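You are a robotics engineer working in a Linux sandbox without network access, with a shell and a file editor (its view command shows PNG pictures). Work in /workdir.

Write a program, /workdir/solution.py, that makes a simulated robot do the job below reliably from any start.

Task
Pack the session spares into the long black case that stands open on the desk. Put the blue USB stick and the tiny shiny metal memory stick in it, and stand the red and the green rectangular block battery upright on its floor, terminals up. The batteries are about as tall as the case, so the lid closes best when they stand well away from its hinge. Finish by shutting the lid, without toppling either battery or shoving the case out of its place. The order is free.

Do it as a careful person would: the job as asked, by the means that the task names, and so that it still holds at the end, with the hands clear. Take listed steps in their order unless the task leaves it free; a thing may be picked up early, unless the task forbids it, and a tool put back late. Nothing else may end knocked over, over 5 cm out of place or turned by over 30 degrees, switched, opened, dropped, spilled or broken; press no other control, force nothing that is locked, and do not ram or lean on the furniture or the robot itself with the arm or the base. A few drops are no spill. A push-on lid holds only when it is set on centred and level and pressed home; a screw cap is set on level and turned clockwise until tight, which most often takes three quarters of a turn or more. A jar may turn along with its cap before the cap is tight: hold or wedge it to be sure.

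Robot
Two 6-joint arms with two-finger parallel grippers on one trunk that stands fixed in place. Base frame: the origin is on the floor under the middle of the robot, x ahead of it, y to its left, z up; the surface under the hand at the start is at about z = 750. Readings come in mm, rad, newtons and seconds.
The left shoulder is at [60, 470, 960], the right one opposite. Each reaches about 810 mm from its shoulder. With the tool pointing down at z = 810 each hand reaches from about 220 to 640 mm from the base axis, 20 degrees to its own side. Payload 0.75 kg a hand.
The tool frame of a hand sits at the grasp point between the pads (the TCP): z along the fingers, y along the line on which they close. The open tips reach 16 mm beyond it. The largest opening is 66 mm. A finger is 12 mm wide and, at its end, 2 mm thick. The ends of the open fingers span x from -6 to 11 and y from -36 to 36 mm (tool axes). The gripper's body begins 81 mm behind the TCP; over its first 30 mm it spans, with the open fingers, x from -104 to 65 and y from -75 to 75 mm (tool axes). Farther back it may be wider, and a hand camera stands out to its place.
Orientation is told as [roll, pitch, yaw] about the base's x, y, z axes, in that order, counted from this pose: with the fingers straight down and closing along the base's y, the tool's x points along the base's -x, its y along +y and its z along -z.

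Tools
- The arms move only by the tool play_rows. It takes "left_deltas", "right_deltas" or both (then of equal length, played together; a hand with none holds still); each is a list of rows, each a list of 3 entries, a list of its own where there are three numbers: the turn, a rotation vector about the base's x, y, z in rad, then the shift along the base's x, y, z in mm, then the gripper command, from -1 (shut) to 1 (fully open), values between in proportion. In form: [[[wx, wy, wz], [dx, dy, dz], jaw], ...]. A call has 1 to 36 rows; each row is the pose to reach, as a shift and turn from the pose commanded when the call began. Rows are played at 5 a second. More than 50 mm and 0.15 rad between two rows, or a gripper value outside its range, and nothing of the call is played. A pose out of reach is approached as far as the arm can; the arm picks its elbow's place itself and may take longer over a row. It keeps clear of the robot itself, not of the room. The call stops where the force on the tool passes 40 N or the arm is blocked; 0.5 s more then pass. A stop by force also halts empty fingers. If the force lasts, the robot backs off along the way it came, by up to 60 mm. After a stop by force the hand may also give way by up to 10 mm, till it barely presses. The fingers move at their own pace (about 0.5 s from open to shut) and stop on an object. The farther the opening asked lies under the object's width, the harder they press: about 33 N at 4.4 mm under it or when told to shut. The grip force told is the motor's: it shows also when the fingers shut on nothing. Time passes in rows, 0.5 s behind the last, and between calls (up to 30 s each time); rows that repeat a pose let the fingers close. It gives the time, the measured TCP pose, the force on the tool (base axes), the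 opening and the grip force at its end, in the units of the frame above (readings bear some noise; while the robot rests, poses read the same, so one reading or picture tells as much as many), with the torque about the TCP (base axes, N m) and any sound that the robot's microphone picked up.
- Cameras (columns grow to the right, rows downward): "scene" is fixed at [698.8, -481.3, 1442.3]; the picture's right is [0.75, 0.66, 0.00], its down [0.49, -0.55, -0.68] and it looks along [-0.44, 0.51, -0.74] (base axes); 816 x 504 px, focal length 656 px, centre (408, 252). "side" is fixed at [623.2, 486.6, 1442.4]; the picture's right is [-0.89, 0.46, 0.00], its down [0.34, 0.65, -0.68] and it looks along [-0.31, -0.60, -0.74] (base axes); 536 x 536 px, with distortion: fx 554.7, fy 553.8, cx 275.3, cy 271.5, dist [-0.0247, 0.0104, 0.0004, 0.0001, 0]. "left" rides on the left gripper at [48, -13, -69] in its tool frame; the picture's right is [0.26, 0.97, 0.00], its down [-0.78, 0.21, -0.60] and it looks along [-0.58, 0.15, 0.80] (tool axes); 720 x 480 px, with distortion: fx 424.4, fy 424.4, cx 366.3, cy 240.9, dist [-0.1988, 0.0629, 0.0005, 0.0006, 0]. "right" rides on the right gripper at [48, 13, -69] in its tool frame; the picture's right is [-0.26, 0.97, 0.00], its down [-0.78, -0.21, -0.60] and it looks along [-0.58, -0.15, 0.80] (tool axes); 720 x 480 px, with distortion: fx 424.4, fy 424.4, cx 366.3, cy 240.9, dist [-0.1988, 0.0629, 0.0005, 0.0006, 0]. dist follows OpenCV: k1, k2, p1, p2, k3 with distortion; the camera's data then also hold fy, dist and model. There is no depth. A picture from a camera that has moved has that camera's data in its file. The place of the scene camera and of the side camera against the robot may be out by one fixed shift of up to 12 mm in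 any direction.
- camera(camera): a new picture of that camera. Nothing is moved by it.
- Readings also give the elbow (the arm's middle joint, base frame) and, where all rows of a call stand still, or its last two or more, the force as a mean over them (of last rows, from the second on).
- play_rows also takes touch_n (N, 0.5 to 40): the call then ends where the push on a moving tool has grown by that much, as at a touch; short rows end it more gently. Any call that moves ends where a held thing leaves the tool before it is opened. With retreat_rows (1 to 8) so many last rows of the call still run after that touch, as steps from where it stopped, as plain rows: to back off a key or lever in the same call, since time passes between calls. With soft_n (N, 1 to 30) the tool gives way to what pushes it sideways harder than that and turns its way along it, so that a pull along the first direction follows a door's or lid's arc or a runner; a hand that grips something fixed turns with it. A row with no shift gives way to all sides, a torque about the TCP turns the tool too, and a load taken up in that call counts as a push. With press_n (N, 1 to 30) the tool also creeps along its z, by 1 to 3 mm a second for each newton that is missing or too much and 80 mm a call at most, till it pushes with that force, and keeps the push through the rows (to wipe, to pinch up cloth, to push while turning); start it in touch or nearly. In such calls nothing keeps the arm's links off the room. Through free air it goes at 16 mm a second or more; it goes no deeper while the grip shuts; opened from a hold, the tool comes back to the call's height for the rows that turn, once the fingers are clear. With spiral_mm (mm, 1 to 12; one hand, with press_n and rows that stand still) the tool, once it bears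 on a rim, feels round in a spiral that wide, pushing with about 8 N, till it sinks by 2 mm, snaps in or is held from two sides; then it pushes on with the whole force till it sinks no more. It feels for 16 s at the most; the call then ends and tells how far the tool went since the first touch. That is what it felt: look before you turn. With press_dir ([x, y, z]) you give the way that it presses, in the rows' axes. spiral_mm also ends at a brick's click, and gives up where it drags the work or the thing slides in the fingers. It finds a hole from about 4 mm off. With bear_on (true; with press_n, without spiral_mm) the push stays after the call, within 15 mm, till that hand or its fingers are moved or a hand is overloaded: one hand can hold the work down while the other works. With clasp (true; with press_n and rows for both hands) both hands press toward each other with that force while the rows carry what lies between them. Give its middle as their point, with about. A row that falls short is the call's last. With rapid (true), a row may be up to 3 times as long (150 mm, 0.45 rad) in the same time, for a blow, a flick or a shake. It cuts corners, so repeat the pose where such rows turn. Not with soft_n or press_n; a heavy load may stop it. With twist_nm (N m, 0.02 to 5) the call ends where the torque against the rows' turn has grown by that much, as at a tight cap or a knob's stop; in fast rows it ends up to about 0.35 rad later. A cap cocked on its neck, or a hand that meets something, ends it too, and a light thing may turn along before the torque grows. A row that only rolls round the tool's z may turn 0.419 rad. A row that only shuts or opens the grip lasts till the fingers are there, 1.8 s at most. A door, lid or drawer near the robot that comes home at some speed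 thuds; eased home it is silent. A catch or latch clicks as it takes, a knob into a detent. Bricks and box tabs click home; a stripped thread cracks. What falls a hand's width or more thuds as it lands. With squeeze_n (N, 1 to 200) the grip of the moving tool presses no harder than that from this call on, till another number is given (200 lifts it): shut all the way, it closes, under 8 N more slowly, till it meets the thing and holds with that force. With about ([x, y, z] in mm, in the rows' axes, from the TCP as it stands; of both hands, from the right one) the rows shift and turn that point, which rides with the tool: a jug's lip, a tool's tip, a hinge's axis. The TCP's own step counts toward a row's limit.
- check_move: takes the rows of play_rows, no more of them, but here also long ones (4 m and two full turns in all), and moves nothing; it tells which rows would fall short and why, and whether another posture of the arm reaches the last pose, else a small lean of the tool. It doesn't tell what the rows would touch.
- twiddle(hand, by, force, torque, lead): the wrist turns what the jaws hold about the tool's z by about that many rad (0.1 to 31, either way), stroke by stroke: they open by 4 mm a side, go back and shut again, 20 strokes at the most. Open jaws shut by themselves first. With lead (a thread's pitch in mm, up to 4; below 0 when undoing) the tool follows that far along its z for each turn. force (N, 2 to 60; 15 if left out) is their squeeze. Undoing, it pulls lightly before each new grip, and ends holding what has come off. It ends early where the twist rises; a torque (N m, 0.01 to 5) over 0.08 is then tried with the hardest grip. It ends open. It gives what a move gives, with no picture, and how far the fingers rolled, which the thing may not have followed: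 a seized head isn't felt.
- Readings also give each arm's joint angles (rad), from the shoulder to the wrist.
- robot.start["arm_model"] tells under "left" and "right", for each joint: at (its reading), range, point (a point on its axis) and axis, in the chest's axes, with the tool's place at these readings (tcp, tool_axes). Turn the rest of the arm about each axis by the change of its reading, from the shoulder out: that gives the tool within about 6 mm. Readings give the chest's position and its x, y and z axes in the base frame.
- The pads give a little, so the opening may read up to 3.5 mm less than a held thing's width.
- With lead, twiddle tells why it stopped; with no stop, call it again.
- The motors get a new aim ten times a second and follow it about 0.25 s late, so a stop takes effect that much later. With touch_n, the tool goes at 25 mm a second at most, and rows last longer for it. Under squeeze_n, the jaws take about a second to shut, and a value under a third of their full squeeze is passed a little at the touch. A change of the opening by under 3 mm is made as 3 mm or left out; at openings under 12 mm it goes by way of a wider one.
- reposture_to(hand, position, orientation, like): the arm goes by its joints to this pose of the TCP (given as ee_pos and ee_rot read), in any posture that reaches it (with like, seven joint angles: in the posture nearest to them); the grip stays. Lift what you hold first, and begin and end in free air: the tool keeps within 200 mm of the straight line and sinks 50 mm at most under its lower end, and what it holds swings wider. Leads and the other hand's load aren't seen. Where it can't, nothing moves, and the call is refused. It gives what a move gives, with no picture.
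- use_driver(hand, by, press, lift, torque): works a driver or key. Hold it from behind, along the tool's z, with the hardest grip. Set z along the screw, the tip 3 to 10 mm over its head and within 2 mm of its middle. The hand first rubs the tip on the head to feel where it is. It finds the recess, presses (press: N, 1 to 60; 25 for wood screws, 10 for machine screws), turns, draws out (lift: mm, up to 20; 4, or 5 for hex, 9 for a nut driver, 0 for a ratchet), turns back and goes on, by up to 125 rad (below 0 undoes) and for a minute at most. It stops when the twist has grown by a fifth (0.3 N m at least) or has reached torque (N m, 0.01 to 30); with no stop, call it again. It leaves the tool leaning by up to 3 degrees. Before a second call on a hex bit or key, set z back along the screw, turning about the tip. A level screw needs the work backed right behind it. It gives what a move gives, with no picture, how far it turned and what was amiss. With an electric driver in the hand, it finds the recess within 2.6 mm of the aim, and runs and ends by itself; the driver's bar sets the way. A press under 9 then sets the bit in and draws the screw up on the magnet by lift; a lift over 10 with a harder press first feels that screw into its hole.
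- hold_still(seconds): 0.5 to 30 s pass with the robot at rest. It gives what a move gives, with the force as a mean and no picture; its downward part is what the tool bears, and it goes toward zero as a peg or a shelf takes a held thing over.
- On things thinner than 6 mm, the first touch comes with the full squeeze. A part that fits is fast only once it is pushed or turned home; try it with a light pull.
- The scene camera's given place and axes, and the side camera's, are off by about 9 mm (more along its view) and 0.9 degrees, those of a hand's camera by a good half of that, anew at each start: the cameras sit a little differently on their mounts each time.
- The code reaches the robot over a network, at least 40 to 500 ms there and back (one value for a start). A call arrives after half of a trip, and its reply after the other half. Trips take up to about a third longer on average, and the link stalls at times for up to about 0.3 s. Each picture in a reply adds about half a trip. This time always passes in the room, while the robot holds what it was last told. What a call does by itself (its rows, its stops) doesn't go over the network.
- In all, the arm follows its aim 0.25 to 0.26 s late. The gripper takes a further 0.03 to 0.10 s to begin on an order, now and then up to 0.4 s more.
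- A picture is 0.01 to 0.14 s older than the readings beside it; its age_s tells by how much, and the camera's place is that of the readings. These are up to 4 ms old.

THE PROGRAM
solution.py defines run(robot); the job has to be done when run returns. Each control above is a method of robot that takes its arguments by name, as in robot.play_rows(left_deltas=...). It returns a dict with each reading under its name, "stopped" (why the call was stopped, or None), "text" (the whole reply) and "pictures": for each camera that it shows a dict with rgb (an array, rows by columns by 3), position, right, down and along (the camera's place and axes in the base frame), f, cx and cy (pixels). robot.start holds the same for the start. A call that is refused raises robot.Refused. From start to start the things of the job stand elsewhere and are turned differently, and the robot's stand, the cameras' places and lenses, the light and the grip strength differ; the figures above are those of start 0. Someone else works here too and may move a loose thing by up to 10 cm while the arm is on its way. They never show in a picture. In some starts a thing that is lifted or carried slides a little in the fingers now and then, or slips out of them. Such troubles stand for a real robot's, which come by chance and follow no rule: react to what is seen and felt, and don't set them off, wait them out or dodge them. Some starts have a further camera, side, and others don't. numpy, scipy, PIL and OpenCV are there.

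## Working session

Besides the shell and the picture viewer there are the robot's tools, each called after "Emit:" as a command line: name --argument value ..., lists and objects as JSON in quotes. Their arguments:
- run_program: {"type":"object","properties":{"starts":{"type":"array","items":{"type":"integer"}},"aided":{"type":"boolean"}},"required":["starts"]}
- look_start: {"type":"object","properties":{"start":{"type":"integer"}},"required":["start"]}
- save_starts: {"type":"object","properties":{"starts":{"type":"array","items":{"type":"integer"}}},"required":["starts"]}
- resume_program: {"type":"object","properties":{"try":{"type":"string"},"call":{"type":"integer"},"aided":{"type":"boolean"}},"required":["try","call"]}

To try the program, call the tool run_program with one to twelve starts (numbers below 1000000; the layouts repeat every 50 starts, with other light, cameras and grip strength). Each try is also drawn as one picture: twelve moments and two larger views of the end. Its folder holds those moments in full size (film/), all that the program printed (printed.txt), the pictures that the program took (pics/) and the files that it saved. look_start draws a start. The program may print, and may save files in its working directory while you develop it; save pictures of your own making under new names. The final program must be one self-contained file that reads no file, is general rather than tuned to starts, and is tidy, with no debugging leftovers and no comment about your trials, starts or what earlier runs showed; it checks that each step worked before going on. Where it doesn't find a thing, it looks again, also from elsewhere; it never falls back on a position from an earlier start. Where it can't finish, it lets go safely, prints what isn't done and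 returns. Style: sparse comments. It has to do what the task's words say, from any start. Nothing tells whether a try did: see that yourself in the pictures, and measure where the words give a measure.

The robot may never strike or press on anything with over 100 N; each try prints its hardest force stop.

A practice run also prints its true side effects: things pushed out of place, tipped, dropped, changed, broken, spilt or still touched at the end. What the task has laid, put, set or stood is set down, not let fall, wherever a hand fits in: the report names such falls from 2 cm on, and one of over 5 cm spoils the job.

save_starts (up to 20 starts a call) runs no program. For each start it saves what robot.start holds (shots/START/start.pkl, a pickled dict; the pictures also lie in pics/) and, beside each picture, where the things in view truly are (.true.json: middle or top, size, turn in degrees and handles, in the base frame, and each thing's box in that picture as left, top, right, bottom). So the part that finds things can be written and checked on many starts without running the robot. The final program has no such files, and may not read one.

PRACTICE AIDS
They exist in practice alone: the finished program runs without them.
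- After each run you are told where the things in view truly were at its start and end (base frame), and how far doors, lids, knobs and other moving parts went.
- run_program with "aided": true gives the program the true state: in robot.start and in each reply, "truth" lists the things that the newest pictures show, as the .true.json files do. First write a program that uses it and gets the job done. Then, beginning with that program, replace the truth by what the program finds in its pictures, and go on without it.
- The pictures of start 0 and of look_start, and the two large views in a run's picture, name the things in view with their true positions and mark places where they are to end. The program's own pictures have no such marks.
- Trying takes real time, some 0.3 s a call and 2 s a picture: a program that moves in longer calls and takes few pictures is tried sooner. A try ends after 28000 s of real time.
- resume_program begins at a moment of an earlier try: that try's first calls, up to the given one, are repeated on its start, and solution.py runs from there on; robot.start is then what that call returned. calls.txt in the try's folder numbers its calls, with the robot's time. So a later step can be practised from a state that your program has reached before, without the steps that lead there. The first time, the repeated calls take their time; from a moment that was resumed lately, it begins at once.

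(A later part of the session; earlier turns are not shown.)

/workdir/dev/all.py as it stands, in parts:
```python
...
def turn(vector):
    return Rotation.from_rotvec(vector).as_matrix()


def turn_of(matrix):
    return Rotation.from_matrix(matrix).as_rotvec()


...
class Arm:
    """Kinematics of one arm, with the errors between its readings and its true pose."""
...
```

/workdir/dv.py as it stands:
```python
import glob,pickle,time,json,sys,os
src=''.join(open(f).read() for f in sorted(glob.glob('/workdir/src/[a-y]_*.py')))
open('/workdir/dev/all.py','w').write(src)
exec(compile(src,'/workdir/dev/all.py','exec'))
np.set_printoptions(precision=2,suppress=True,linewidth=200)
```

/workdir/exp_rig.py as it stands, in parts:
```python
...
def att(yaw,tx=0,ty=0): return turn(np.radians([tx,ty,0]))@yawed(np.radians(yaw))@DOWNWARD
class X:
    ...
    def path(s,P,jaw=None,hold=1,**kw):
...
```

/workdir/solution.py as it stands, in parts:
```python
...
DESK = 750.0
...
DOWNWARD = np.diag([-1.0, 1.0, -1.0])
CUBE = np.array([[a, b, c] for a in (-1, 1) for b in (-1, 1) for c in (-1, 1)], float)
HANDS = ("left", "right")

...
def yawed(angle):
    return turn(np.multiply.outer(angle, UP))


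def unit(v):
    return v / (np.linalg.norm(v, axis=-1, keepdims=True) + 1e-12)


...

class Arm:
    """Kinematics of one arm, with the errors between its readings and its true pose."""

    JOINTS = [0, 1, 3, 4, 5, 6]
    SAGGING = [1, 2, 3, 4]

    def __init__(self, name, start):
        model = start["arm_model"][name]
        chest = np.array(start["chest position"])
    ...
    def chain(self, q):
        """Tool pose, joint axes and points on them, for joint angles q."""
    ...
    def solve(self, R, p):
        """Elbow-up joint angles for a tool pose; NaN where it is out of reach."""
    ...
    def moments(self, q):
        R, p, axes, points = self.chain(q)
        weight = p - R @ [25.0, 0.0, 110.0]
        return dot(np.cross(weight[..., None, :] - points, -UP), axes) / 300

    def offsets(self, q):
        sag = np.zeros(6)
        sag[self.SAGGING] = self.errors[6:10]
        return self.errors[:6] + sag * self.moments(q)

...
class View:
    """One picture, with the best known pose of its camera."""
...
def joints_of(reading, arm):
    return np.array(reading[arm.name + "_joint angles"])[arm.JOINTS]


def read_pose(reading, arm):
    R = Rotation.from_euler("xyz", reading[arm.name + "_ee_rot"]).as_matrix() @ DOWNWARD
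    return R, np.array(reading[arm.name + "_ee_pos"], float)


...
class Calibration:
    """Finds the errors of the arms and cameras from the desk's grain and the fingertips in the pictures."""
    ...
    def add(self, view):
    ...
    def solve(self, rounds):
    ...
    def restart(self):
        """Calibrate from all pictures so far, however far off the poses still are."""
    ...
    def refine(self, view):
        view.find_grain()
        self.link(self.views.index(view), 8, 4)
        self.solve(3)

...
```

View /workdir/dev/m.png

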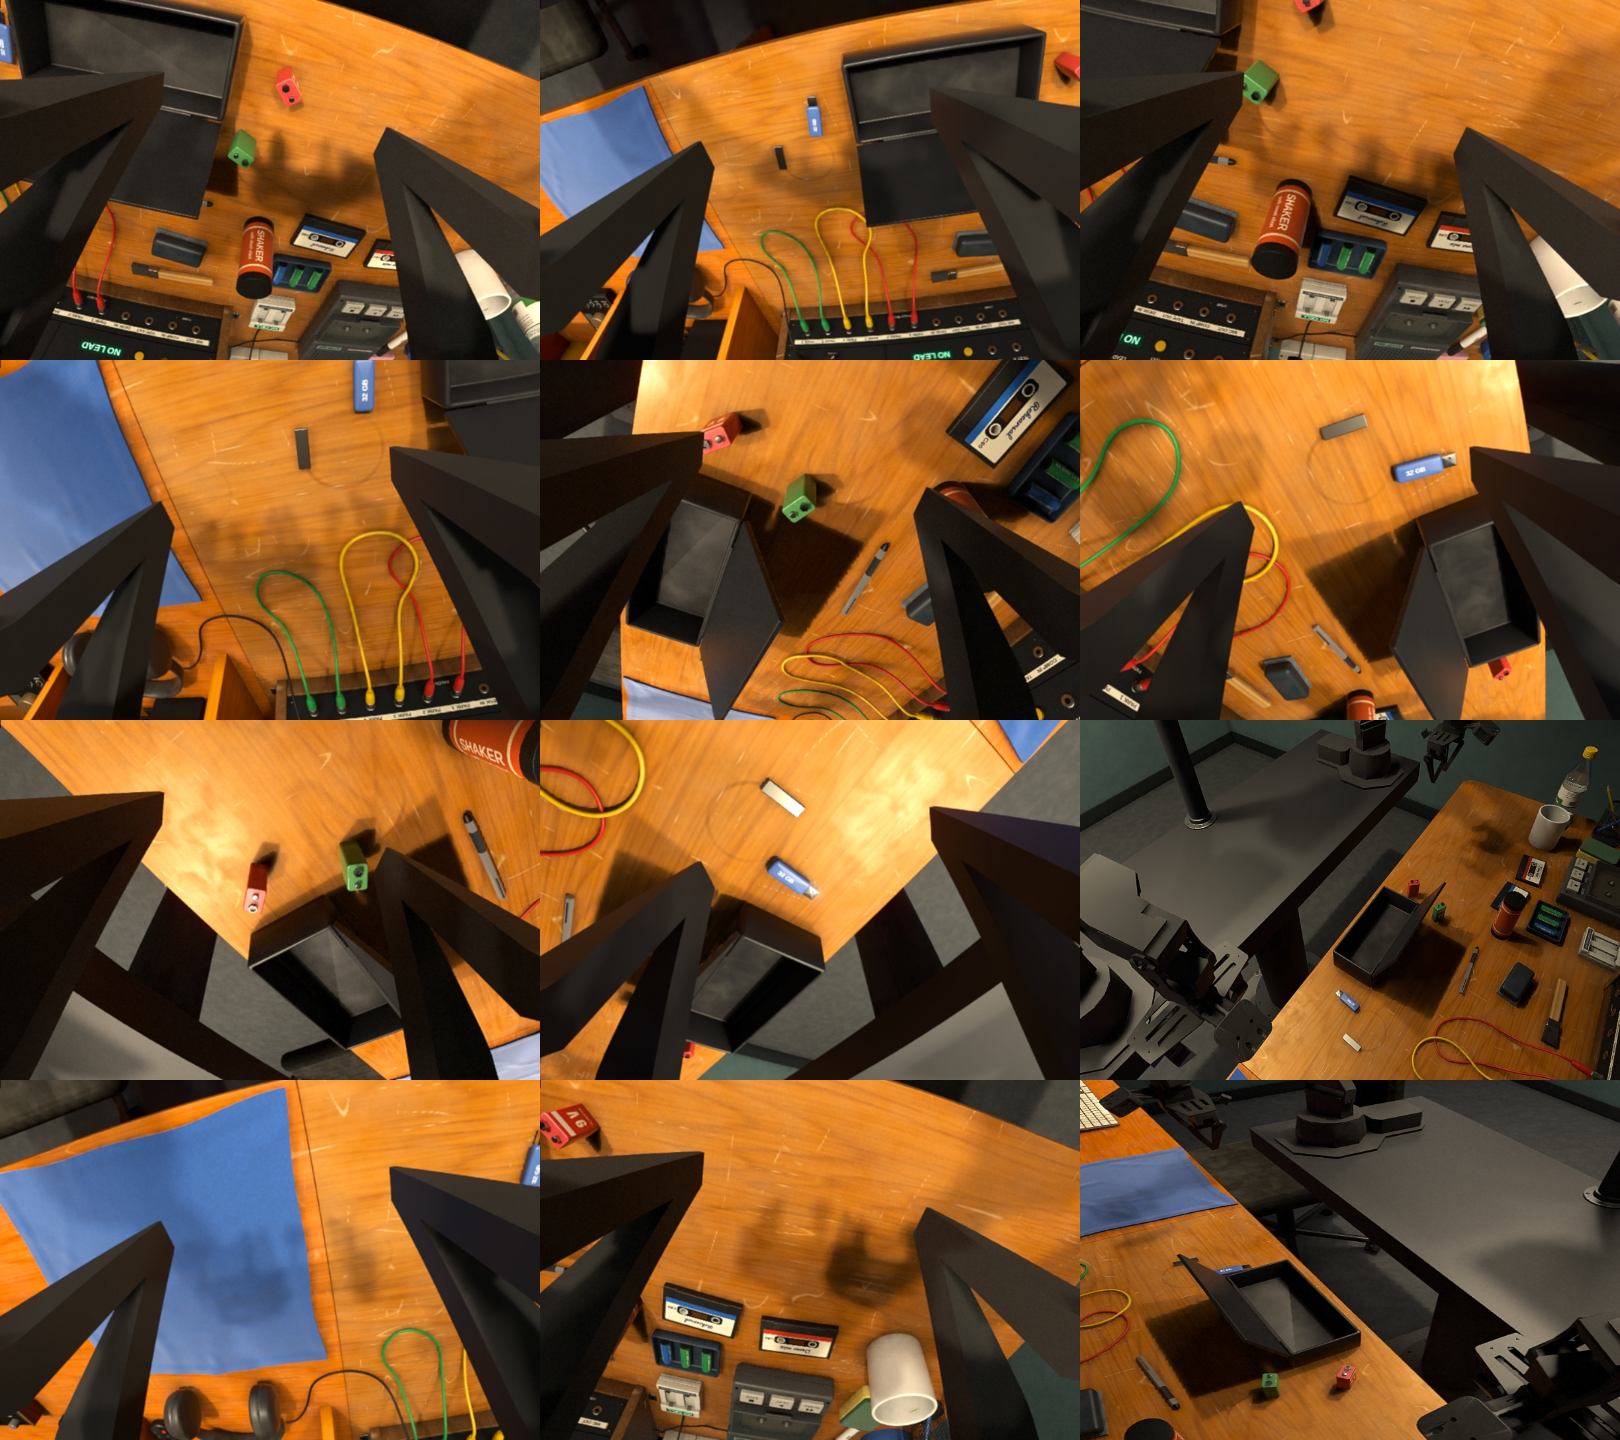

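```bash
cd /workdir && cut -c1-150 runs/006_start4/out.txt; python3 - <<'E'
import pickle,numpy as np
st=pickle.load(open('shots/0/start.pkl','rb'))
print(st['arm_model']['left']['range'])
st,log=pickle.load(open('runs/005_start4/log.pkl','rb')) if 0 else (0,0)
E
grep -i -m3 "stop" runs/005_start4/*.txt | cut -c1-600
```

```text
900 27.0 true [ 424.3 -333.6  904.4] lead [ 5.6  3.9 -4.3] [-0.4 -0.6 -0.2] F [-11.8, -5.5, -0.2] 33.0 
820 29.1 true [ 428.8 -331.6  828.1] lead [ 1.1  1.9 -8.3] [-0.9  0.3  0.1] F [3.6, 1.3, 6.4] 33.0 
820 31.9 true [ 428.  -331.8  827.3] lead [ 1.9  2.1 -7.4] [-0.9  0.3  0. ] F [1.6, 0.3, 5.2] 33.0 
785 34.1 true [ 428.9 -331.3  792.4] lead [ 1.   1.5 -7.5] [-0.9  0.3 -0. ] F [3.9, 1.8, 5.4] 33.0 
780 35.3 true [ 429.3 -331.3  787.1] lead [ 0.6  1.5 -7.2] [-0.9  0.3 -0.1] F [3.5, 1.7, 6.2] 33.0 
775 36.5 true [ 428.6 -331.6  781.9] lead [ 1.3  1.9 -7. ] [-0.9  0.3 -0.1] F [1.5, 0.8, 5.3] 33.0 
772 37.5 true [ 428.6 -331.6  778.6] lead [ 1.3  1.9 -6.8] [-0.9  0.3 -0.1] F [3.2, 0.9, 5.1] 33.0 
769 38.5 true [ 428.7 -331.6  776.3] lead [ 1.2  1.9 -7.5] [-0.9  0.3 -0.1] F [4.1, 1.7, 6.2] 33.0 
766 39.5 true [ 428.6 -331.6  773.4] lead [ 1.3  1.9 -7.6] [-0.9  0.3 -0.1] F [2.0, 1.8, 6.4] 33.0 
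763 40.4 true [ 428.5 -331.6  770.1] lead [ 1.4  1.8 -7.3] [-0.9  0.3 -0.1] F [3.4, 1.2, 5.8] 33.0 
760 41.4 true [ 427.8 -331.6  767.1] lead [ 2.1  1.8 -7.2] [-0.9  0.  -0.1] F [-0.5, -0.1, 8.5] 33.0 
757 42.4 true [ 427.9 -331.6  766.9] lead [  2.    1.8 -10. ] [-0.9  0.2 -0.1] F [-0.6, 0.1, 16.4] 33.5 
754 43.4 true [ 428.  -331.5  766.7] lead [  1.9   1.8 -12.9] [-0.9  0.2 -0.1] F [-3.5, -1.4, 21.8] 33.5 
751 44.4 true [ 428.1 -331.4  766.5] lead [  1.8   1.7 -15.7] [-0.9  0.3 -0.1] F [-5.6, -3.3, 27.9] 33.6 
748 45.4 true [ 428.2 -331.5  766.6] lead [  1.7   1.8 -18.8] [-0.9  0.3  0. ] F [-8.7, -4.5, 33.6] 33.7 
745 46.4 true [ 427.9 -332.1  767. ] lead [  2.    2.3 -22.3] [-0.9  0.3  0.2] F [-3.9, -0.6, 4.9] 33.0 [('stopped', 'stopped in row 2 (right hand): t
742 47.4 true [ 427.9 -332.1  767. ] lead [  1.9   2.3 -25.3] [-0.9  0.3  0.2] F [-1.1, 0.1, 8.3] 33.0 [('stops so far', '1, the hardest at 46 N')]
750 48.8 true [ 427.4 -332.4  767.4] lead [  2.5   2.6 -17.5] [-0.6  0.2  0.2] F [0.8, -0.1, -3.9] 33.0 [('stops so far', '1, the hardest at 46 N')]
760 50.2 true [ 424.1 -333.4  771.4] lead [  5.8   3.6 -11.4] [-0.4 -0.9  0.2] F [0.8, 0.3, -10.4] 33.0 [('stops so far', '1, the hardest at 46 N')]
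770 51.6 true [ 424.1 -333.5  782. ] lead [  5.8   3.8 -12. ] [-0.3 -0.8  0.1] F [0.4, 0.7, -8.8] 33.0 [('stops so far', '1, the hardest at 46 N')]
780 53.0 true [ 423.7 -333.6  790.3] lead [  6.2   3.8 -10.2] [-0.2 -1.   0. ] F [-3.3, -1.0, -9.3] 33.0 [('stops so far', '1, the hardest at 46 N')]
790 54.4 true [ 424.  -333.2  801.2] lead [  5.9   3.4 -11.1] [-0.3 -0.9  0. ] F [-2.4, 0.4, -9.2] 33.0 [('stops so far', '1, the hardest at 46 N')]
800 55.8 true [ 423.7 -333.2  810.4] lead [  6.1   3.5 -10.4] [-0.3 -1.  -0. ] F [-1.5, -0.9, -9.7] 33.0 [('stops so far', '1, the hardest at 46 N')]
830 58.2 true [ 424.9 -332.7  840.3] lead [  5.    2.9 -10.2] [-0.3 -1.1  0. ] F [-2.1, -0.4, -9.4] 33.0 [('stops so far', '1, the hardest at 46 N')]
(3, 0) 59.1 true [ 428.4 -331.6  843.4] lead [  4.5   1.8 -13.4] [-0.5 -0.7  0. ] F [-3.6, 0.3, -5.6] 33.0 [('stops so far', '1, the hardest at 46 N')
(6, 0) 60.1 true [ 432.4 -331.3  846.4] lead [  3.5   1.5 -16.5] [-0.7 -0.3  0. ] F [-7.2, -1.6, -4.6] 33.0 [('stops so far', '1, the hardest at 46 N'
(9, 0) 61.1 true [ 435.9 -331.5  849.1] lead [  3.    1.7 -19.3] [-0.8  0.1  0. ] F [-10.5, -2.7, -2.2] 33.0 [('stops so far', '1, the hardest at 46 N
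(6, 0) 62.1 true [ 436.1 -331.5  849.2] lead [ -0.2   1.7 -19.4] [-0.8  0.1  0. ] F [7.2, 3.4, -0.2] 33.0 [('stops so far', '1, the hardest at 46 N')]
(3, 0) 63.1 true [ 433.1 -332.4  847. ] lead [ -0.3   2.5 -17.1] [-0.7 -0.3  0. ] F [11.8, 3.5, -1.3] 33.0 [('stops so far', '1, the hardest at 46 N')
(0, 0) 64.0 true [ 429.5 -332.4  844.7] lead [  0.4   2.6 -14.7] [-0.5 -0.7 -0.1] F [15.4, 4.3, -3.7] 33.0 [('stops so far', '1, the hardest at 46 N')
(0, 3) 65.0 true [ 428.7 -330.   844.7] lead [  1.1   3.2 -14.7] [-0.4 -0.7  0. ] F [11.3, 2.7, -3.0] 33.0 [('stops so far', '1, the hardest at 46 N')
(0, 6) 66.0 true [ 427.6 -327.1  844.9] lead [  2.2   3.3 -14.9] [-0.5 -0.7  0. ] F [5.6, 1.2, -4.0] 33.0 [('stops so far', '1, the hardest at 46 N')]
(0, 3) 67.0 true [ 427.8 -327.6  845.1] lead [  2.1   0.8 -15.1] [-0.6 -0.6  0. ] F [7.3, 3.4, -3.7] 33.0 [('stops so far', '1, the hardest at 46 N')]
(0, 0) 68.0 true [ 428.5 -331.   844.9] lead [  1.4   1.1 -14.9] [-0.5 -0.7  0. ] F [13.7, 6.7, -3.5] 33.0 [('stops so far', '1, the hardest at 46 N')
(0, -3) 69.0 true [ 428.5 -334.1  844.1] lead [  1.4   1.2 -14.1] [-0.5 -0.9  0. ] F [16.6, 6.6, -2.5] 33.0 [('stops so far', '1, the hardest at 46 N'
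[115.0, ([380.0, 0.0, 776.0], -90.0)] 73.0 true [ 502.8 -148.8  956.7] lead [  0.1   4.7 -19.3] [-0.2 -0.   0.9] F [-16.0, -8.6, -0.1] 0.0 [('stops so
[115.0, ([380.0, 0.0, 776.0], -90.0)] 75.7 true [503.  -88.1 896.5] lead [ -0.1   4.1 -19.1] [-0.5  0.   0.6] F [-16.1, -10.9, 2.0] 0.0 [('stops so fa
(115, [110.1, ([380.0, 0.0, 776.0], -90.0)]) 78.0 true [485.8 -88.  887.6] lead [-1.9  3.9 -1. ] [ 0.2 -1.3  1. ] F [20.3, 10.9, -2.7] 0.0 [('stops so
(105, [102.2, ([380.0, 0.0, 776.0], -90.0)]) 79.9 true [471.7 -87.5 896.1] lead [-1.4  3.5 -2. ] [ 0.2 -1.3  0.8] F [16.6, 9.8, -3.0] 0.0 [('stops so 
(95, [95.0, ([380.0, 0.0, 776.0], -90.0)]) 81.8 true [457.7 -87.3 902. ] lead [-2.   3.2 -2.9] [ 0.2 -1.3  0.9] F [17.9, 11.2, -3.4] 0.0 [('stops so f
(85, [87.7, ([380.0, 0.0, 776.0], -90.0)]) 83.7 true [443.  -87.7 906.1] lead [-2.7  3.5 -4.5] [ 0.2 -1.1  0.9] F [16.9, 9.9, -1.9] 0.0 [('stops so fa
(70, [75.3, ([380.0, 0.0, 776.0], -90.0)]) 86.0 true [419.7 -87.3 906.1] lead [-2.7  3.1 -6. ] [ 0.1 -1.1  0.9] F [16.7, 10.5, -3.6] 0.0 [('stops so f
('back', [75.3, ([380.0, 0.0, 776.0], -90.0)]) 89.5 true [445.9 -85.8 931.3] lead [  0.3   1.6 -20.8] [-0.8  0.4  0.7] F [-15.3, -8.7, -0.6] 0.0 [('st
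(55, [61.1, ([380.0, 0.0, 776.0], -90.0)]) 93.5 true [397.4 -87.1 900. ] lead [-2.4  2.8 -7.3] [ 0.3 -0.9  1. ] F [15.7, 10.3, -2.7] 0.0 [('stops so f
(40, [-0.0, ([380.0, 0.0, 776.0], -90.0)]) 95.8 true [377.1 -87.3 888.5] lead [-1.5  3.1 -8.7] [ 0.  -0.8  0.9] F [13.8, 10.1, -3.8] 0.0 [('heard', 'c
('back', [-0.0, ([380.0, 0.0, 776.0], -90.0)]) 99.3 true [394.1 -86.6 910.8] lead [ 1.5  2.3 -7.2] [ 0.4 -0.6  0.8] F [-3.6, -0.2, -7.8] 0.0 [('stops 
(25, [-0.0, ([380.0, 0.0, 776.0], -90.0)]) 103.2 true [362.1 -87.  874.2] lead [ -1.9   2.7 -11.9] [-0.  -0.6  0.8] F [11.5, 8.0, -4.8] 0.0 [('stops s
(12, [-0.0, ([380.0, 0.0, 776.0], -90.0)]) 105.5 true [353.7 -86.7 865. ] lead [ -2.9   2.4 -20.8] [-0.8  0.1  0.8] F [7.3, 4.2, 1.0] 0.0 [('stops so 
('back', [-0.0, ([380.0, 0.0, 776.0], -90.0)]) 109.0 true [355.6 -88.2 881.6] lead [ 1.7  3.8 -6.9] [ 0.7 -0.6  0.9] F [0.3, 2.0, -9.2] 0.0 [('stops s
(14, [-0.0, ([380.0, 0.0, 776.0], -90.0)]) 113.7 true [348.9 -85.6 853.2] lead [ -3.    1.1 -27.2] [-1.1  0.9  0.9] F [2.7, 0.8, 5.3] 0.0 [('stops so 
(8, [-0.0, ([380.0, 0.0, 776.0], -90.0)]) 115.4 true [348.8 -85.3 847.4] lead [ -2.9   0.9 -27.3] [-1.2  0.9  1.1] F [2.3, 0.5, 5.4] 0.0 [('stops so f
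(2, [-0.0, ([380.0, 0.0, 776.0], -90.0)]) 117.1 true [348.3 -85.3 841.6] lead [ -2.4   0.9 -27.5] [-1.3  1.   0.8] F [2.5, 0.7, 4.8] 0.0 [('stops so f
(-4, [-0.0, ([380.0, 0.0, 776.0], -90.0)]) 118.8 true [347.7 -85.7 834.6] lead [ -1.8   1.3 -26.6] [-1.1  0.9  0.7] F [-1.0, -1.3, 2.7] 0.0 [('stops s
(-10, [-0.0, ([380.0, 0.0, 776.0], -90.0)]) 120.5 true [347.  -85.6 827.8] lead [ -1.1   1.2 -25.7] [-1.2  0.5  0.7] F [0.5, 0.0, 5.1] 0.0 [('stops so
[-0.0, ([380.0, 0.0, 776.0], -90.0)] 122.7 true [347.3 -87.2 938.4] lead [-1.1  2.8 -6. ] [ 0.9 -0.7  0.9] F [-1.6, -0.4, -9.3] 0.0 [('stops so far', 
[[-3.05433, 3.05433], [-1.81514, 1.22173], [0.0, 0.0], [0.03491, 3.10669], [-3.05433, 3.05433], [-1.8326, 2.19911], [-3.05433, 3.05433]]
```

```bash
cd /workdir && cat > e4.py <<'E'
def run(robot):
    x=X(robot); rng=np.random.default_rng(1); data=[]
    for it in range(26):
        T={}
        for h,a in x.arms.items():
            while 1:
                R=att(-a.side*rng.uniform(-60,170),rng.uniform(-25,25),rng.uniform(-25,25)); p=np.array([rng.uniform(330,560),a.side*rng.uniform(170,330),rng.uniform(940,980)])
                q=a.solve(R,p)
                if np.isfinite(q).all() and np.linalg.norm(p-200*R[:,2]-a.shoulder)<585 and abs(q[5])<2.9 and q[4]>.4: break
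            T[h]=q
        P={}
        for h,a in x.arms.items():
            q0=a.solve(*x.cmd[h]); P[h]=[a.chain(q0+(T[h]-q0)*k/34)[:2] for k in range(1,35)]
        q0={h:x.arms[h].solve(*x.cmd[h]) for h in HANDS}
        x.path(P,hold=1)
        for h,a in x.arms.items():
            q=joints_of(x.last,a); data.append((h,q0[h],T[h],q,a.moments(q),a.chain(q)[1]-x.last[h+'_ee_pos'],x.last[h+'_contact_force'],x.last['stopped']))
    pickle.dump(data,open('lag.pkl','wb'))
E
cat src/[a-b]_*.py exp_rig.py e4.py > solution.py
```

```text
(no output)
```

Emit:
run_program --starts '[1,2,3]'

```text
start 1: the program ran to its end; ended at 202 s after 26 calls; force stops 0; side effects: none; picture: runs/007_start1/film.png
truly, at the start (base frame, mm): usb stick middle [443.0, -202.0, 754.0], turned -78.0 degrees; microphone case inside top [480.0, 0.0, 755.0], turned -90.0 degrees; memory stick middle [587.0, -253.0, 752.0], turned 20.0 degrees; block battery middle [414.0, 247.0, 774.0], turned -137.0 degrees; block battery middle [615.0, 158.0, 774.0], turned -10.0 degrees; microphone case lid middle [555.0, 0.0, 848.0], turned to 115.0 degrees (shut 0.0, open 115.0); microphone case middle [480.0, 0.0, 776.0], turned -90.0 degrees; percussion shaker middle [715.0, 185.0, 805.0], turned -90.0 degrees
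truly, at the end (base frame, mm): usb stick middle [443.0, -202.0, 754.0], turned -78.0 degrees; microphone case inside top [480.0, 0.0, 755.0], turned -90.0 degrees; memory stick middle [587.0, -253.0, 752.0], turned 20.0 degrees; block battery middle [414.0, 247.0, 774.0], turned -137.0 degrees; block battery middle [615.0, 158.0, 774.0], turned -10.0 degrees; microphone case lid middle [555.0, 0.0, 848.0], turned to 115.0 degrees (shut 0.0, open 115.0); microphone case middle [480.0, 0.0, 776.0], turned -90.0 degrees; cassette middle [705.0, 290.0, 755.0], turned -96.0 degrees; percussion shaker middle [715.0, 185.0, 805.0], turned -90.0 degrees; cassette middle [720.0, 420.0, 755.0], turned -86.0 degrees
truly, parts that move: microphone case lid turns from 0 (shut) to 115 (open) degrees: 115 at the start, 115 to 115 on the way, 115 at the end; tape stop key slides from 0 (shut) to 4 (open) mm: -0 at the start, -0 to -0 on the way, -0 at the end; tape play key slides from 0 (shut) to 4 (open) mm: -0 at the start, -0 to -0 on the way, -0 at the end

start 2: the program ran to its end; ended at 201 s after 26 calls; force stops 0; side effects: none; picture: runs/007_start2/film.png
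truly, at the start (base frame, mm): usb stick middle [403.0, -369.0, 754.0], turned 1.0 degrees; microphone case inside top [430.0, -50.0, 755.0], turned -90.0 degrees; memory stick middle [525.0, -114.0, 752.0], turned -121.0 degrees; block battery middle [463.0, 119.0, 774.0], turned 111.0 degrees; block battery middle [590.0, 90.0, 774.0], turned 30.0 degrees; microphone case lid middle [505.0, -50.0, 848.0], turned to 115.0 degrees (shut 0.0, open 115.0); microphone case middle [430.0, -50.0, 776.0], turned -90.0 degrees; percussion shaker middle [665.0, 135.0, 805.0], turned -90.0 degrees; touch stylus middle [640.0, -1.0, 754.0], turned -85.0 degrees; cassette middle [655.0, 240.0, 755.0], turned -96.0 degrees
truly, at the end (base frame, mm): usb stick middle [403.0, -369.0, 754.0], turned 1.0 degrees; microphone case inside top [430.0, -50.0, 755.0], turned -90.0 degrees; memory stick middle [525.0, -114.0, 752.0], turned -121.0 degrees; block battery middle [463.0, 119.0, 774.0], turned 111.0 degrees; block battery middle [590.0, 90.0, 774.0], turned 30.0 degrees; microphone case lid middle [505.0, -50.0, 848.0], turned to 115.0 degrees (shut 0.0, open 115.0); microphone case middle [430.0, -50.0, 776.0], turned -90.0 degrees; cassette middle [655.0, 240.0, 755.0], turned -96.0 degrees; cassette middle [670.0, 370.0, 755.0], turned -86.0 degrees; percussion shaker middle [665.0, 135.0, 805.0], turned -90.0 degrees; mug middle [675.0, 520.0, 797.0], turned 50.0 degrees; touch stylus middle [640.0, -1.0, 754.0], turned -85.0 degrees; yellow patch lead middle [730.0, -214.0, 769.0]; red patch lead middle [738.0, -137.0, 769.0]; rechargeable battery middle [750.0, 250.0, 761.0], turned 0.0 degrees; tape stop key middle [772.0, 326.0, 795.0], slid to -0.0 (shut 0.0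, open 4.0)
truly, parts that move: microphone case lid turns from 0 (shut) to 115 (open) degrees: 115 at the start, 115 to 115 on the way, 115 at the end; tape stop key slides from 0 (shut) to 4 (open) mm: -0 at the start, -0 to -0 on the way, -0 at the end; tape play key slides from 0 (shut) to 4 (open) mm: -0 at the start, -0 to -0 on the way, -0 at the end; tape rewind key slides from 0 (shut) to 4 (open) mm: -0 at the start, -0 to -0 on the way, -0 at the end; headphone level knob turns from 0 (shut) to 270 (open) degrees: 0 at the start, 0 to 0 on the way, 0 at the end

start 3: the program ran to its end; ended at 201 s after 26 calls; force stops 0; side effects: none; picture: runs/007_start3/film.png
truly, at the start (base frame, mm): usb stick middle [473.0, -170.0, 754.0], turned 60.0 degrees; microphone case inside top [430.0, 0.0, 755.0], turned -90.0 degrees; memory stick middle [460.0, -312.0, 752.0], turned -115.0 degrees; block battery middle [372.0, 228.0, 774.0], turned 94.0 degrees; block battery middle [565.0, 188.0, 774.0], turned 3.0 degrees; microphone case lid middle [505.0, 0.0, 848.0], turned to 115.0 degrees (shut 0.0, open 115.0); microphone case middle [430.0, 0.0, 776.0], turned -90.0 degrees; percussion shaker middle [665.0, 185.0, 805.0], turned -90.0 degrees; cassette middle [655.0, 290.0, 755.0], turned -96.0 degrees; touch stylus middle [640.0, 50.0, 754.0], turned -85.0 degrees; screen cleaning pad middle [735.0, 70.0, 764.0], turned -98.0 degrees; rechargeable battery middle [750.0, 239.0, 761.0], turned 0.0 degrees; cassette middle [670.0, 420.0, 755.0], turned -86.0 degrees
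truly, at the end (base frame, mm): usb stick middle [473.0, -170.0, 754.0], turned 60.0 degrees; microphone case inside top [430.0, 0.0, 755.0], turned -90.0 degrees; memory stick middle [460.0, -312.0, 752.0], turned -115.0 degrees; block battery middle [372.0, 228.0, 774.0], turned 94.0 degrees; block battery middle [565.0, 188.0, 774.0], turned 3.0 degrees; microphone case lid middle [505.0, 0.0, 848.0], turned to 115.0 degrees (shut 0.0, open 115.0); microphone case middle [430.0, 0.0, 776.0], turned -90.0 degrees; cassette middle [655.0, 290.0, 755.0], turned -96.0 degrees; percussion shaker middle [665.0, 185.0, 805.0], turned -90.0 degrees; cassette middle [670.0, 420.0, 755.0], turned -86.0 degrees; mug middle [675.0, 570.0, 797.0], turned 50.0 degrees; touch stylus middle [640.0, 50.0, 754.0], turned -85.0 degrees; yellow patch lead middle [730.0, -164.0, 769.0]; rechargeable battery middle [750.0, 301.0, 761.0], turned 0.0 degrees; rechargeable battery middle [750.0, 269.0, 761.0], turned 0.0 degrees; battery tray middle [750.0, 270.0, 758.0], turned -90.0 degrees
truly, parts that move: microphone case lid turns from 0 (shut) to 115 (open) degrees: 115 at the start, 115 to 115 on the way, 115 at the end; tape stop key slides from 0 (shut) to 4 (open) mm: -0 at the start, -0 to -0 on the way, -0 at the end; tape play key slides from 0 (shut) to 4 (open) mm: -0 at the start, -0 to -0 on the way, -0 at the end
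```

```bash
cd /workdir && python3 - <<'E'
import pickle,numpy as np
np.set_printoptions(precision=1,suppress=True,linewidth=200)
for s in (1,2,3):
    D=pickle.load(open(f'runs/007_start{s}/lag.pkl','rb'))
    for h in('left','right'):
        d=[x for x in D if x[0]==h]
        q0,T,q,M,E,F=[np.array([x[k] for x in d]) for k in(1,2,3,4,5,6)]
        out=[]
        for j in range(6):
            ok=np.abs(T-q0)[:,j]>0.06
            A=np.c_[np.ones(len(T)),np.sign(T-q0)[:,j]][ok]; b=(T-q)[ok,j]*1000
            c=np.linalg.lstsq(A,b,rcond=None)[0]
            A2=np.c_[A,(A*M[ok,j:j+1])]; c2=np.linalg.lstsq(A2,b,rcond=None)[0]
            out.append('%5.1f±%4.1f(%.1f/%.1f)'%(c[0],c[1],np.std(b-A@c),np.std(b-A2@c2)))
        print(s,h[0],' '.join(out),'fk',np.abs(E).max(0),'F',np.linalg.norm(F,axis=1).max().round())
E
```

```text
1 l   2.0± 3.6(4.5/4.5) -16.2±13.1(12.5/12.1)  14.5± 1.0(20.9/17.6)  -7.7±11.3(11.6/11.1) -25.9±-5.3(23.6/21.0)   2.6± 0.9(14.4/11.3) fk [0.6 0.7 0.7] F 29.0
1 r   4.7± 3.1(5.2/5.2) -13.8±14.2(12.0/12.0)  13.8± 2.3(20.6/18.7) -11.8± 1.8(12.7/8.1) -23.1± 4.0(24.2/22.8)  10.9± 4.9(12.0/11.6) fk [0.5 0.5 0.8] F 29.0
2 l   4.7± 4.1(5.5/5.5) -12.5±12.4(14.0/13.5)  18.6± 3.2(22.0/19.1)  -9.7±12.7(12.9/12.7) -33.6±-5.1(25.8/23.0)   7.1± 3.0(17.4/14.3) fk [0.9 0.7 0.7] F 31.0
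2 r   4.7± 3.1(4.3/4.3) -14.1±13.2(9.7/9.7)   6.6± 3.5(15.6/14.2) -11.3± 1.8(12.1/8.3) -15.2± 3.9(18.7/17.6)  10.0± 5.0(12.2/11.1) fk [0.5 0.6 0.5] F 30.0
3 l   1.4± 3.7(5.4/5.4) -16.4±13.4(12.9/12.5)  14.8± 4.1(20.0/16.6)  -6.3± 9.5(11.2/10.4) -25.8±-3.6(23.5/20.7)   2.2± 2.4(14.3/11.8) fk [0.7 0.7 0.9] F 29.0
3 r   3.6± 2.3(3.8/3.8) -13.8±12.2(10.7/10.5)  14.6± 1.9(18.3/17.4) -10.9± 3.1(12.2/8.1) -24.6± 3.9(22.1/21.6)   9.4± 6.4(11.5/10.8) fk [0.5 0.6 0.7] F 31.0
```

```bash
cd /workdir && python3 - <<'E'
exec(open('dv.py').read())
np.set_printoptions(precision=0,suppress=True,linewidth=200)
st=pickle.load(open('shots/1/start.pkl','rb'))
D=pickle.load(open(f'runs/007_start1/lag.pkl','rb'))
a=Arm('left',st)
for x in D:
    if x[0]!='left': continue
    _,q0,T,q,M,E,F,stp=x
    R,p=a.chain(T)[:2]; R1,p1=a.chain(q)[:2]
    print((T-q0)*100,(T-q)*1000,p-p1,1000*turn_of(R1.T@R),T[3:]*57.3,stp or '')
E
```

```text
[ -24.   47.  -54.  -50.    5. -121.] [  3.   2.   9. -28. -12.  20.] [ 3.  2. -1.] [-27.   6. -10.] [-29.  86. -19.] 
[ 12. -27.  41.  20.  -8.  87.] [  4. -29.   3.  -6.  -1.   7.] [-0. -1. 13.] [  8. -27. -10.] [-17.  82.  31.] 
[  -2.   -5.   -1.   18.   16. -261.] [  1. -59.  38.  -2. -50.  -2.] [-0. -0. 14.] [-61.  35.   1.] [  -7.   91. -118.] 
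[-11. -39.  54.   8. -33. 359.] [-10. -20.   8.  14. -13.  -7.] [0. 1. 4.] [25. 12. -8.] [-2. 72. 88.] 
[ -46.   70.  -93.   46.   49. -106.] [ -1.  14. -17.  -2.  11. -14.] [ 1.  1. -2.] [-5.  6. 14.] [ 24. 100.  27.] 
[  38.  -70.   93.  -31.  -44. -249.] [  3. -41.  38.  -3. -53.  -4.] [-1.  0.  3.] [-49.  27.   8.] [   6.   75. -116.] 
[-12.  23. -14.  38.   1.   1.] [  0.  -8.  23.   8. -47. -11.] [ 2. -2. -4.] [-33.   9.   3.] [  28.   76. -115.] 
[  5.  21. -40. -64.   2. 315.] [ -1.  16. -15.   2.   5.  -1.] [ 2. -1. -3.] [-5.  5. -0.] [-9. 77. 65.] 
[  24.  -47.   62.   19.  -43. -339.] [  4. -39.  41.   1. -63.  -6.] [-1. -1.  5.] [-49.  37.   9.] [   2.   53. -129.] 
[ -9.  53. -69. -16.  80. 158.] [  5.  -0.  11. -22. -19.   9.] [ 2.  1. -3.] [-25.   8.  -6.] [ -7.  98. -39.] 
[  8. -24.  41. -17. -77. -20.] [ 11. -33.  24. -37. -34.  30.] [ 1. -1. 10.] [-53.  -6.  -0.] [-17.  54. -50.] 
[ -16.   30.  -59.   27.   35. -140.] [ -3. -24.  52.   3. -64.  -5.] [ 2.  0. -2.] [-29.  21.   2.] [  -1.   74. -130.] 
[ 12. -24.  36. -10.  20. 149.] [ 11. -43.  35. -23. -31.  18.] [-2.  2.  8.] [-46. -12.  -7.] [ -7.  86. -45.] 
[-22. -28.  53. -14. -73.  90.] [  6. -18.  10. -34. -12.  34.] [1. 2. 6.] [-21. -24.  -6.] [-15.  44.   7.] 
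[ -18.   47.  -74.   54.   88. -282.] [ -7. -20.  37.  10. -48. -18.] [ 1.  1. -2.] [-25.  25.   7.] [  16.   95. -155.] 
[  6. -32.  47.  -2. -40. 349.] [  1. -17.  -1.   1.  -0.  -6.] [ 0. -1.  7.] [ 14. -11.  11.] [15. 72. 45.] 
[ 25.  56. -87. -59.  57.  50.] [-0.  7. -7.  6.  4.  7.] [-0. -1. -2.] [-2.  6. -6.] [-19. 104.  73.] 
[  3. -34.  61.  12. -76. -17.] [  1. -25.  -6.   6.   2.  -2.] [ 0. -2. 14.] [ 26. -10.  -5.] [-12.  60.  64.] 
[ -22.   30.  -49.    3.   67. -352.] [ -5. -21.  42.  -0. -51.  -1.] [ 2.  2. -3.] [-20.  21.   0.] [ -10.   99. -138.] 
[-10. -20.  37.  58. -29. 250.] [  2. -29.   0.  -8.  -5.  -0.] [ 1.  0. 12.] [ -4. -31.  14.] [23. 82.  5.] 
[ 18.  15. -31. -35.  -2.  54.] [  4.  14. -23. -10.   6.   6.] [ 3. -2. -1.] [-6. -7.  0.] [ 3. 81. 36.] 
[ -2. -12.  21.  -2. -19.  32.] [ -1. -29.  -4.   1.   5.  -3.] [ 1.  0. 16.] [ 23. -16.   3.] [ 2. 70. 55.] 
[   3.  -25.   32.  -35.  -21. -184.] [ 12. -40.  30. -39. -41.  31.] [ 0. -1. 13.] [-62.  -8.  -3.] [-18.  58. -51.] 
[ 24.  54. -80.  -6.  72.   3.] [  8. -14.  36. -22. -32.  15.] [ 1. -0. -2.] [-27.   9.  -3.] [-22.  99. -49.] 
[ -12.  -57.   86.   58.  -22. -141.] [ -3. -42.  35.   5. -49. -11.] [0. 0. 5.] [-48.  32.   9.] [  11.   86. -130.] 
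[-34. -42.  64.  26. -75. 303.] [ -7.  -6.   4.  16.  -3. -20.] [0. 0. 2.] [12.  2.  3.] [26. 43. 43.] 
```

```bash
cd /workdir && python3 - <<'E'
exec(open('dv.py').read())
from scipy.optimize import least_squares
np.set_printoptions(precision=1,suppress=True,linewidth=200)
for s in(1,2,3):
  st=pickle.load(open(f'shots/{s}/start.pkl','rb'))
  D=pickle.load(open(f'runs/007_start{s}/lag.pkl','rb'))
  for h in HANDS:
    a=Arm(h,st); d=[x for x in D if x[0]==h]
    q0,T,q,M=[np.array([x[k] for x in d]) for k in(1,2,3,4)]
    R,p=a.chain(T)[:2]; w=np.clip((T-q0)/0.04,-1,1)
    def res(x):
        c=a.solve(R@turn(x[:3]/1000),p+x[3:6])
        return np.nan_to_num((c-q)*1000-w*x[6:12]-M*np.r_[0,x[12:16],0]).ravel()
    r=least_squares(res,np.zeros(16),loss='soft_l1',f_scale=3)
    print(s,h[0],'E',r.x[:3],'p',r.x[3:6],'fr',r.x[6:12],'sag',r.x[12:],'res',r.fun.reshape(-1,6).std(0),'rot0',np.array(st[h+'_ee_rot'])*1000)
E
```

```text
1 l E [ 16.1 -14.   -2.1] p [-0.  -0.4  8.6] fr [ 2.5 19.3  5.7  2.4  2.6  3.3] sag [-15.3  -4.2 -26.7 -14.5] res [1.1 2.9 2.9 1.9 2.4 2.6] rot0 [ 9.  7. -2.]
1 r E [-19.  -13.   -1.2] p [-0.5  0.   8.7] fr [ 3.5 17.8  7.5  2.6  4.   3.8] sag [-15.5  -3.6 -10.2   2.7] res [1.5 5.  4.3 1.7 3.2 2.7] rot0 [-9.  6. -2.]
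2 l E [ 20.2 -12.   -1.2] p [-0.5  1.2 11.4] fr [ 3.2 18.9  7.6  2.4  2.8  3.7] sag [-17.   -1.3 -19.4  -9.5] res [1.3 3.  3.5 2.  3.2 2.8] rot0 [12.  9. -2.]
2 r E [-13.6 -14.5  -0.9] p [-0.  -0.3  6.4] fr [ 3.7 16.5  7.4  2.5  4.   5.3] sag [-14.6  -3.6 -20.7 -17.5] res [1.6 3.6 3.6 3.  2.7 3.4] rot0 [-9.  9.  0.]
3 l E [ 14.4 -15.1  -0.7] p [-0.2 -0.6  8.7] fr [ 2.6 19.2  8.6  1.   3.4  5.3] sag [-15.8  -3.3 -27.3 -24.4] res [1.3 3.  3.2 1.8 2.3 2.9] rot0 [ 7. 10. -2.]
3 r E [-16.9 -11.    0. ] p [-0.9 -0.6  9.5] fr [ 2.8 16.4  7.2  4.2  3.8  5.3] sag [-17.4  -0.4  -9.4 -21.6] res [1.5 3.5 4.4 2.6 2.9 2.7] rot0 [-10.   5.   2.]
```

```bash
cd /workdir && df -h . | tail -1 && python3 - <<'E'
s=open('src/a_geom.py').read()
s=s.replace('''def unit(v):''','''def aimed(yaw, roll=0.0, pitch=0.0):
    """Tool attitude from angles in degrees, counted from fingers straight down."""
    return turn(np.radians([roll, pitch, 0.0])) @ yawed(np.radians(yaw)) @ DOWNWARD


def unit(v):''')
s=s.replace('''class Arm:''','''class Trouble(Exception):
    """A step did not go as planned."""


class Arm:''')
open('src/a_geom.py','w').write(s)
E
cat > src/c_rig.py <<'E'


class Rig:
    """Moves the arms along paths of true joint angles, and takes calibrated pictures."""

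    # how far a joint trails its command: by friction, and by its share of the hand's weight
    FRICTION = np.array([3, 16.5, 6.5, 2.4, 3, 4]) / 1000
    SAG = np.array([0, -16, -3, -19, -14, 0]) / 1000

    def __init__(self, robot):
        self.robot, self.reading = robot, robot.start
        self.arms = {name: Arm(name, robot.start) for name in HANDS}
        self.calibration = Calibration(self.arms)
        self.fixed = [name for name in robot.start["pictures"] if name not in HANDS]
        self.clicked = False
        for arm in self.arms.values():
            arm.opening, arm.way = WIDEST, np.zeros(6)
            self.track(arm)
        for name in HANDS:
            self.calibration.add(View(name, robot.start["pictures"][name], self.reading, self.arms[name]))

    def track(self, arm):
        """Reckon the commanded pose from the readings of an arm that rests in free air."""
        arm.goal = joints_of(self.reading, arm)
        arm.command = arm.goal + self.FRICTION * arm.way + self.SAG * arm.moments(arm.goal)

    def joints(self, arm):
        q = joints_of(self.reading, arm)
        return q + arm.offsets(q)

    def pose(self, arm):
        return arm.chain(self.joints(arm))[:2]

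    def gap(self, arm):
        return self.reading[arm.name + "_finger_gap"]

    def commands(self, arm, path, step):
        """Commanded joint angles, row by row, that make the arm follow a path."""
        commands, way = [arm.command], arm.way
        goals = resample(arm, np.vstack([arm.goal, path - arm.offsets(path)]), step, min(step / 200, 0.11))
        for goal, change in zip(goals[1:], np.diff(goals, axis=0)):
            way = np.clip(way + change / 0.002, -1, 1)
            commands.append(goal + self.FRICTION * way + self.SAG * arm.moments(goal))
        arm.goal, arm.way = goals[-1], way
        return resample(arm, np.array(commands), 45, 0.135)[1:]

    def send(self, rows):
        try:
            self.reading = self.robot.play_rows(**{arm.name + "_deltas": deltas for arm, deltas in rows.items()})
        except self.robot.Refused as refusal:
            raise Trouble(f"a move was refused: {refusal}")
        self.clicked |= "click" in str(self.reading.get("heard"))
        if self.reading["stopped"]:
            for arm in rows:
                arm.goal = arm.command = joints_of(self.reading, arm)
                arm.way = np.clip(-self.SAG * arm.moments(arm.goal) / self.FRICTION, -1, 1)
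            raise Trouble(self.reading["stopped"])

    def move(self, paths, step=25.0, touching=False):
        """Play paths, with rows at most step mm apart; a move that ends touching keeps its push."""
        commands = {arm: self.commands(arm, np.atleast_2d(path), step) for arm, path in paths.items()}
        count = max(map(len, commands.values())) + 1
        for first in range(0, count, 36):
            rows = {}
            for arm, qs in commands.items():
                part = qs[np.minimum(np.arange(first, min(first + 36, count)), len(qs) - 1)]
                R, p = arm.chain(np.vstack([arm.command, part]))[:2]
                rows[arm] = [[list(w), list(d), jaw_of(arm.opening)] for w, d in zip(turn_of(R[1:] @ R[0].T), p[1:] - p[0])]
                arm.command = part[-1]
            self.send(rows)
            for arm in paths:
                if np.linalg.norm(arm.chain(arm.command)[1] - read_pose(self.reading, arm)[1]) > 45:
                    self.track(arm)
                    raise Trouble(f"the {arm.name} arm fell short")
        if not touching:
            for arm in paths:
                self.track(arm)

    def settle(self, arm, q, within=1.2):
        R, p = arm.chain(q)[:2]
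        for _ in range(3):
            now_R, now_p = self.pose(arm)
            if np.linalg.norm(now_p - p) < within and np.linalg.norm(turn_of(now_R @ R.T)) < within / 100:
                break
            self.move({arm: q}, 8)

    def grip(self, arm, opening, rows=3):
        openings = np.r_[np.linspace(self.gap(arm), opening, rows + 1)[1:], opening]
        arm.opening = opening
        self.send({arm: [[[0.0] * 3, [0.0] * 3, jaw_of(width)] for width in openings]})

    def look(self, name, refine=True):
        picture = self.robot.camera(camera=name)["pictures"][name]
        view = View(name, picture, self.reading, self.arms.get(name))
        self.calibration.add(view)
        if refine and view.arm:
            self.calibration.refine(view)
        return view

    def rest(self, arm):
        return arm.solve(aimed(-45 * arm.side), np.array([320, 380 * arm.side, DESK + 215]))

    def survey(self):
        """Look at the desk from several sides, and calibrate with those pictures."""
        arms = list(self.arms.values())
        for x, y, yaw, pitch in ((370, 230, 0, 0), (450, 250, 80, 0), (560, 230, 150, -20)):
            self.move({arm: arm.solve(aimed(-yaw * arm.side, 0, pitch), np.array([x, y * arm.side, DESK + 215]))
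                       for arm in arms})
            for name in HANDS:
                self.look(name, False)
        self.move({arm: self.rest(arm) for arm in arms})
        for name in list(HANDS) + self.fixed:
            self.look(name, False)
        self.calibration.restart()


def jaw_of(opening):
    return float(np.clip(2 * opening / WIDEST - 1, -1, 1))


def resample(arm, path, step, angle):
    """A path of joint angles, filled in so that the tool's steps stay under a length and an angle."""
    R, p = arm.chain(path)[:2]
    turns = np.maximum(np.linalg.norm(turn_of(R[1:] @ R[:-1].transpose(0, 2, 1)), axis=1), 0.7 * np.abs(np.diff(path, axis=0)).max(1))
    counts = np.maximum(np.linalg.norm(np.diff(p, axis=0), axis=1) / step, turns / angle).astype(int) + 1
    return np.vstack([path[:1]] + [np.linspace(a, b, n + 1)[1:] for a, b, n in zip(path, path[1:], counts)])
E
sed -i 's/^HANDS = ("left", "right")/HANDS = ("left", "right")\nWIDEST = 66.0/' src/a_geom.py
cat > devwrap.py <<'E'


import pickle,traceback,time as _time
np.set_printoptions(precision=1,suppress=True,linewidth=200)
OUT=open('out.txt','w')
def say(*a): print(*a,file=OUT,flush=True)
def _pack(r):
    r=dict(r)
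    if r.get('pictures'): r['pictures']={c:dict(p,rgb=cv2.imencode('.png',np.asarray(p['rgb'],np.uint8))[1]) for c,p in r['pictures'].items()}
    return r
class Logged:
    def __init__(s,robot):
        s._r=robot; s.start=robot.start; s.Refused=robot.Refused; s._f=open('log2.pkl','wb'); s.n=0; s.truth=robot.start.get('truth'); s.known={}
        pickle.dump(('start',{},_pack(robot.start)),s._f)
    def __getattr__(s,name):
        def call(**kw):
            r=getattr(s._r,name)(**kw); s.n+=1; s.truth=r.get('truth',s.truth)
            pickle.dump((name,kw,_pack(r)),s._f); s._f.flush()
            if r.get('stopped') or r.get('heard'): say('  call',s.n,'t',r.get('t'),r.get('stopped'),r.get('heard'))
            return r
        return call
_run=run
def run(robot):
    global LOGGED
    LOGGED=Logged(robot)
    _run(LOGGED)
E
cat > e5.py <<'E'


def run(robot):
    rig=Rig(robot); rig.survey()
    arms=list(rig.arms.values())
    for x,y,z,yaw in((420,300,900,20),(420,300,840,20),(420,300,900,20),(470,280,900,100),(430,300,900,100)):
        T={a:a.solve(aimed(-yaw*a.side),np.array([x,y*a.side,z])) for a in arms}
        rig.move(T)
        for a in arms:
            R,p=a.chain(T[a])[:2]; R1,p1=rig.pose(a); n=robot.n; rig.settle(a,T[a]); R2,p2=rig.pose(a)
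            say(a.name,p1-p,1000*turn_of(R1@R.T),robot.n-n,p2-p,1000*turn_of(R2@R.T),rig.reading[a.name+'_contact_force'])
E
cat src/[a-c]_*.py e5.py devwrap.py > solution.py
```

```text
/dev/vda        252G  2.2G   79G   3% /
```

Emit:
run_program --starts '[2]' --aided true

```text
start 2: the program ran to its end; ended at 54 s after 33 calls; force stops 0; side effects: none; picture: runs/008_start2/film.png
truly, at the start (base frame, mm): usb stick middle [403.0, -369.0, 754.0], turned 1.0 degrees; microphone case inside top [430.0, -50.0, 755.0], turned -90.0 degrees; memory stick middle [525.0, -114.0, 752.0], turned -121.0 degrees; block battery middle [463.0, 119.0, 774.0], turned 111.0 degrees; block battery middle [590.0, 90.0, 774.0], turned 30.0 degrees; microphone case lid middle [505.0, -50.0, 848.0], turned to 115.0 degrees (shut 0.0, open 115.0); microphone case middle [430.0, -50.0, 776.0], turned -90.0 degrees; percussion shaker middle [665.0, 135.0, 805.0], turned -90.0 degrees; touch stylus middle [640.0, -1.0, 754.0], turned -85.0 degrees; cassette middle [655.0, 240.0, 755.0], turned -96.0 degrees
truly, at the end (base frame, mm): usb stick middle [403.0, -369.0, 754.0], turned 1.0 degrees; microphone case inside top [430.0, -50.0, 755.0], turned -90.0 degrees; memory stick middle [525.0, -114.0, 752.0], turned -121.0 degrees; block battery middle [463.0, 119.0, 774.0], turned 111.0 degrees; block battery middle [590.0, 90.0, 774.0], turned 30.0 degrees; microphone case lid middle [505.0, -50.0, 848.0], turned to 115.0 degrees (shut 0.0, open 115.0); cassette middle [655.0, 240.0, 755.0], turned -96.0 degrees; microphone case middle [430.0, -50.0, 776.0], turned -90.0 degrees; cassette middle [670.0, 370.0, 755.0], turned -86.0 degrees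; percussion shaker middle [665.0, 135.0, 805.0], turned -90.0 degrees; mug middle [675.0, 520.0, 797.0], turned 50.0 degrees; yellow patch lead middle [730.0, -214.0, 769.0]; microfibre cloth middle [520.0, -599.0, 753.0], its own corners [[355.0, -430.0, 753.0], [353.0, -753.0, 754.0], [676.0, -761.0, 753.0], [678.0, -438.0, 755.0]], 100% lying open; green patch lead middle [749.0, -316.0, 771.0]; rechargeable battery middle [750.0, 250.0, 761.0], turned 0.0 degrees; rechargeable battery middle [750.0, 218.0, 761.0], turned 0.0 degrees
truly, parts that move: microphone case lid turns from 0 (shut) to 115 (open) degrees: 115 at the start, 115 to 115 on the way, 115 at the end; tape stop key slides from 0 (shut) to 4 (open) mm: -0 at the start, -0 to -0 on the way, -0 at the end
```

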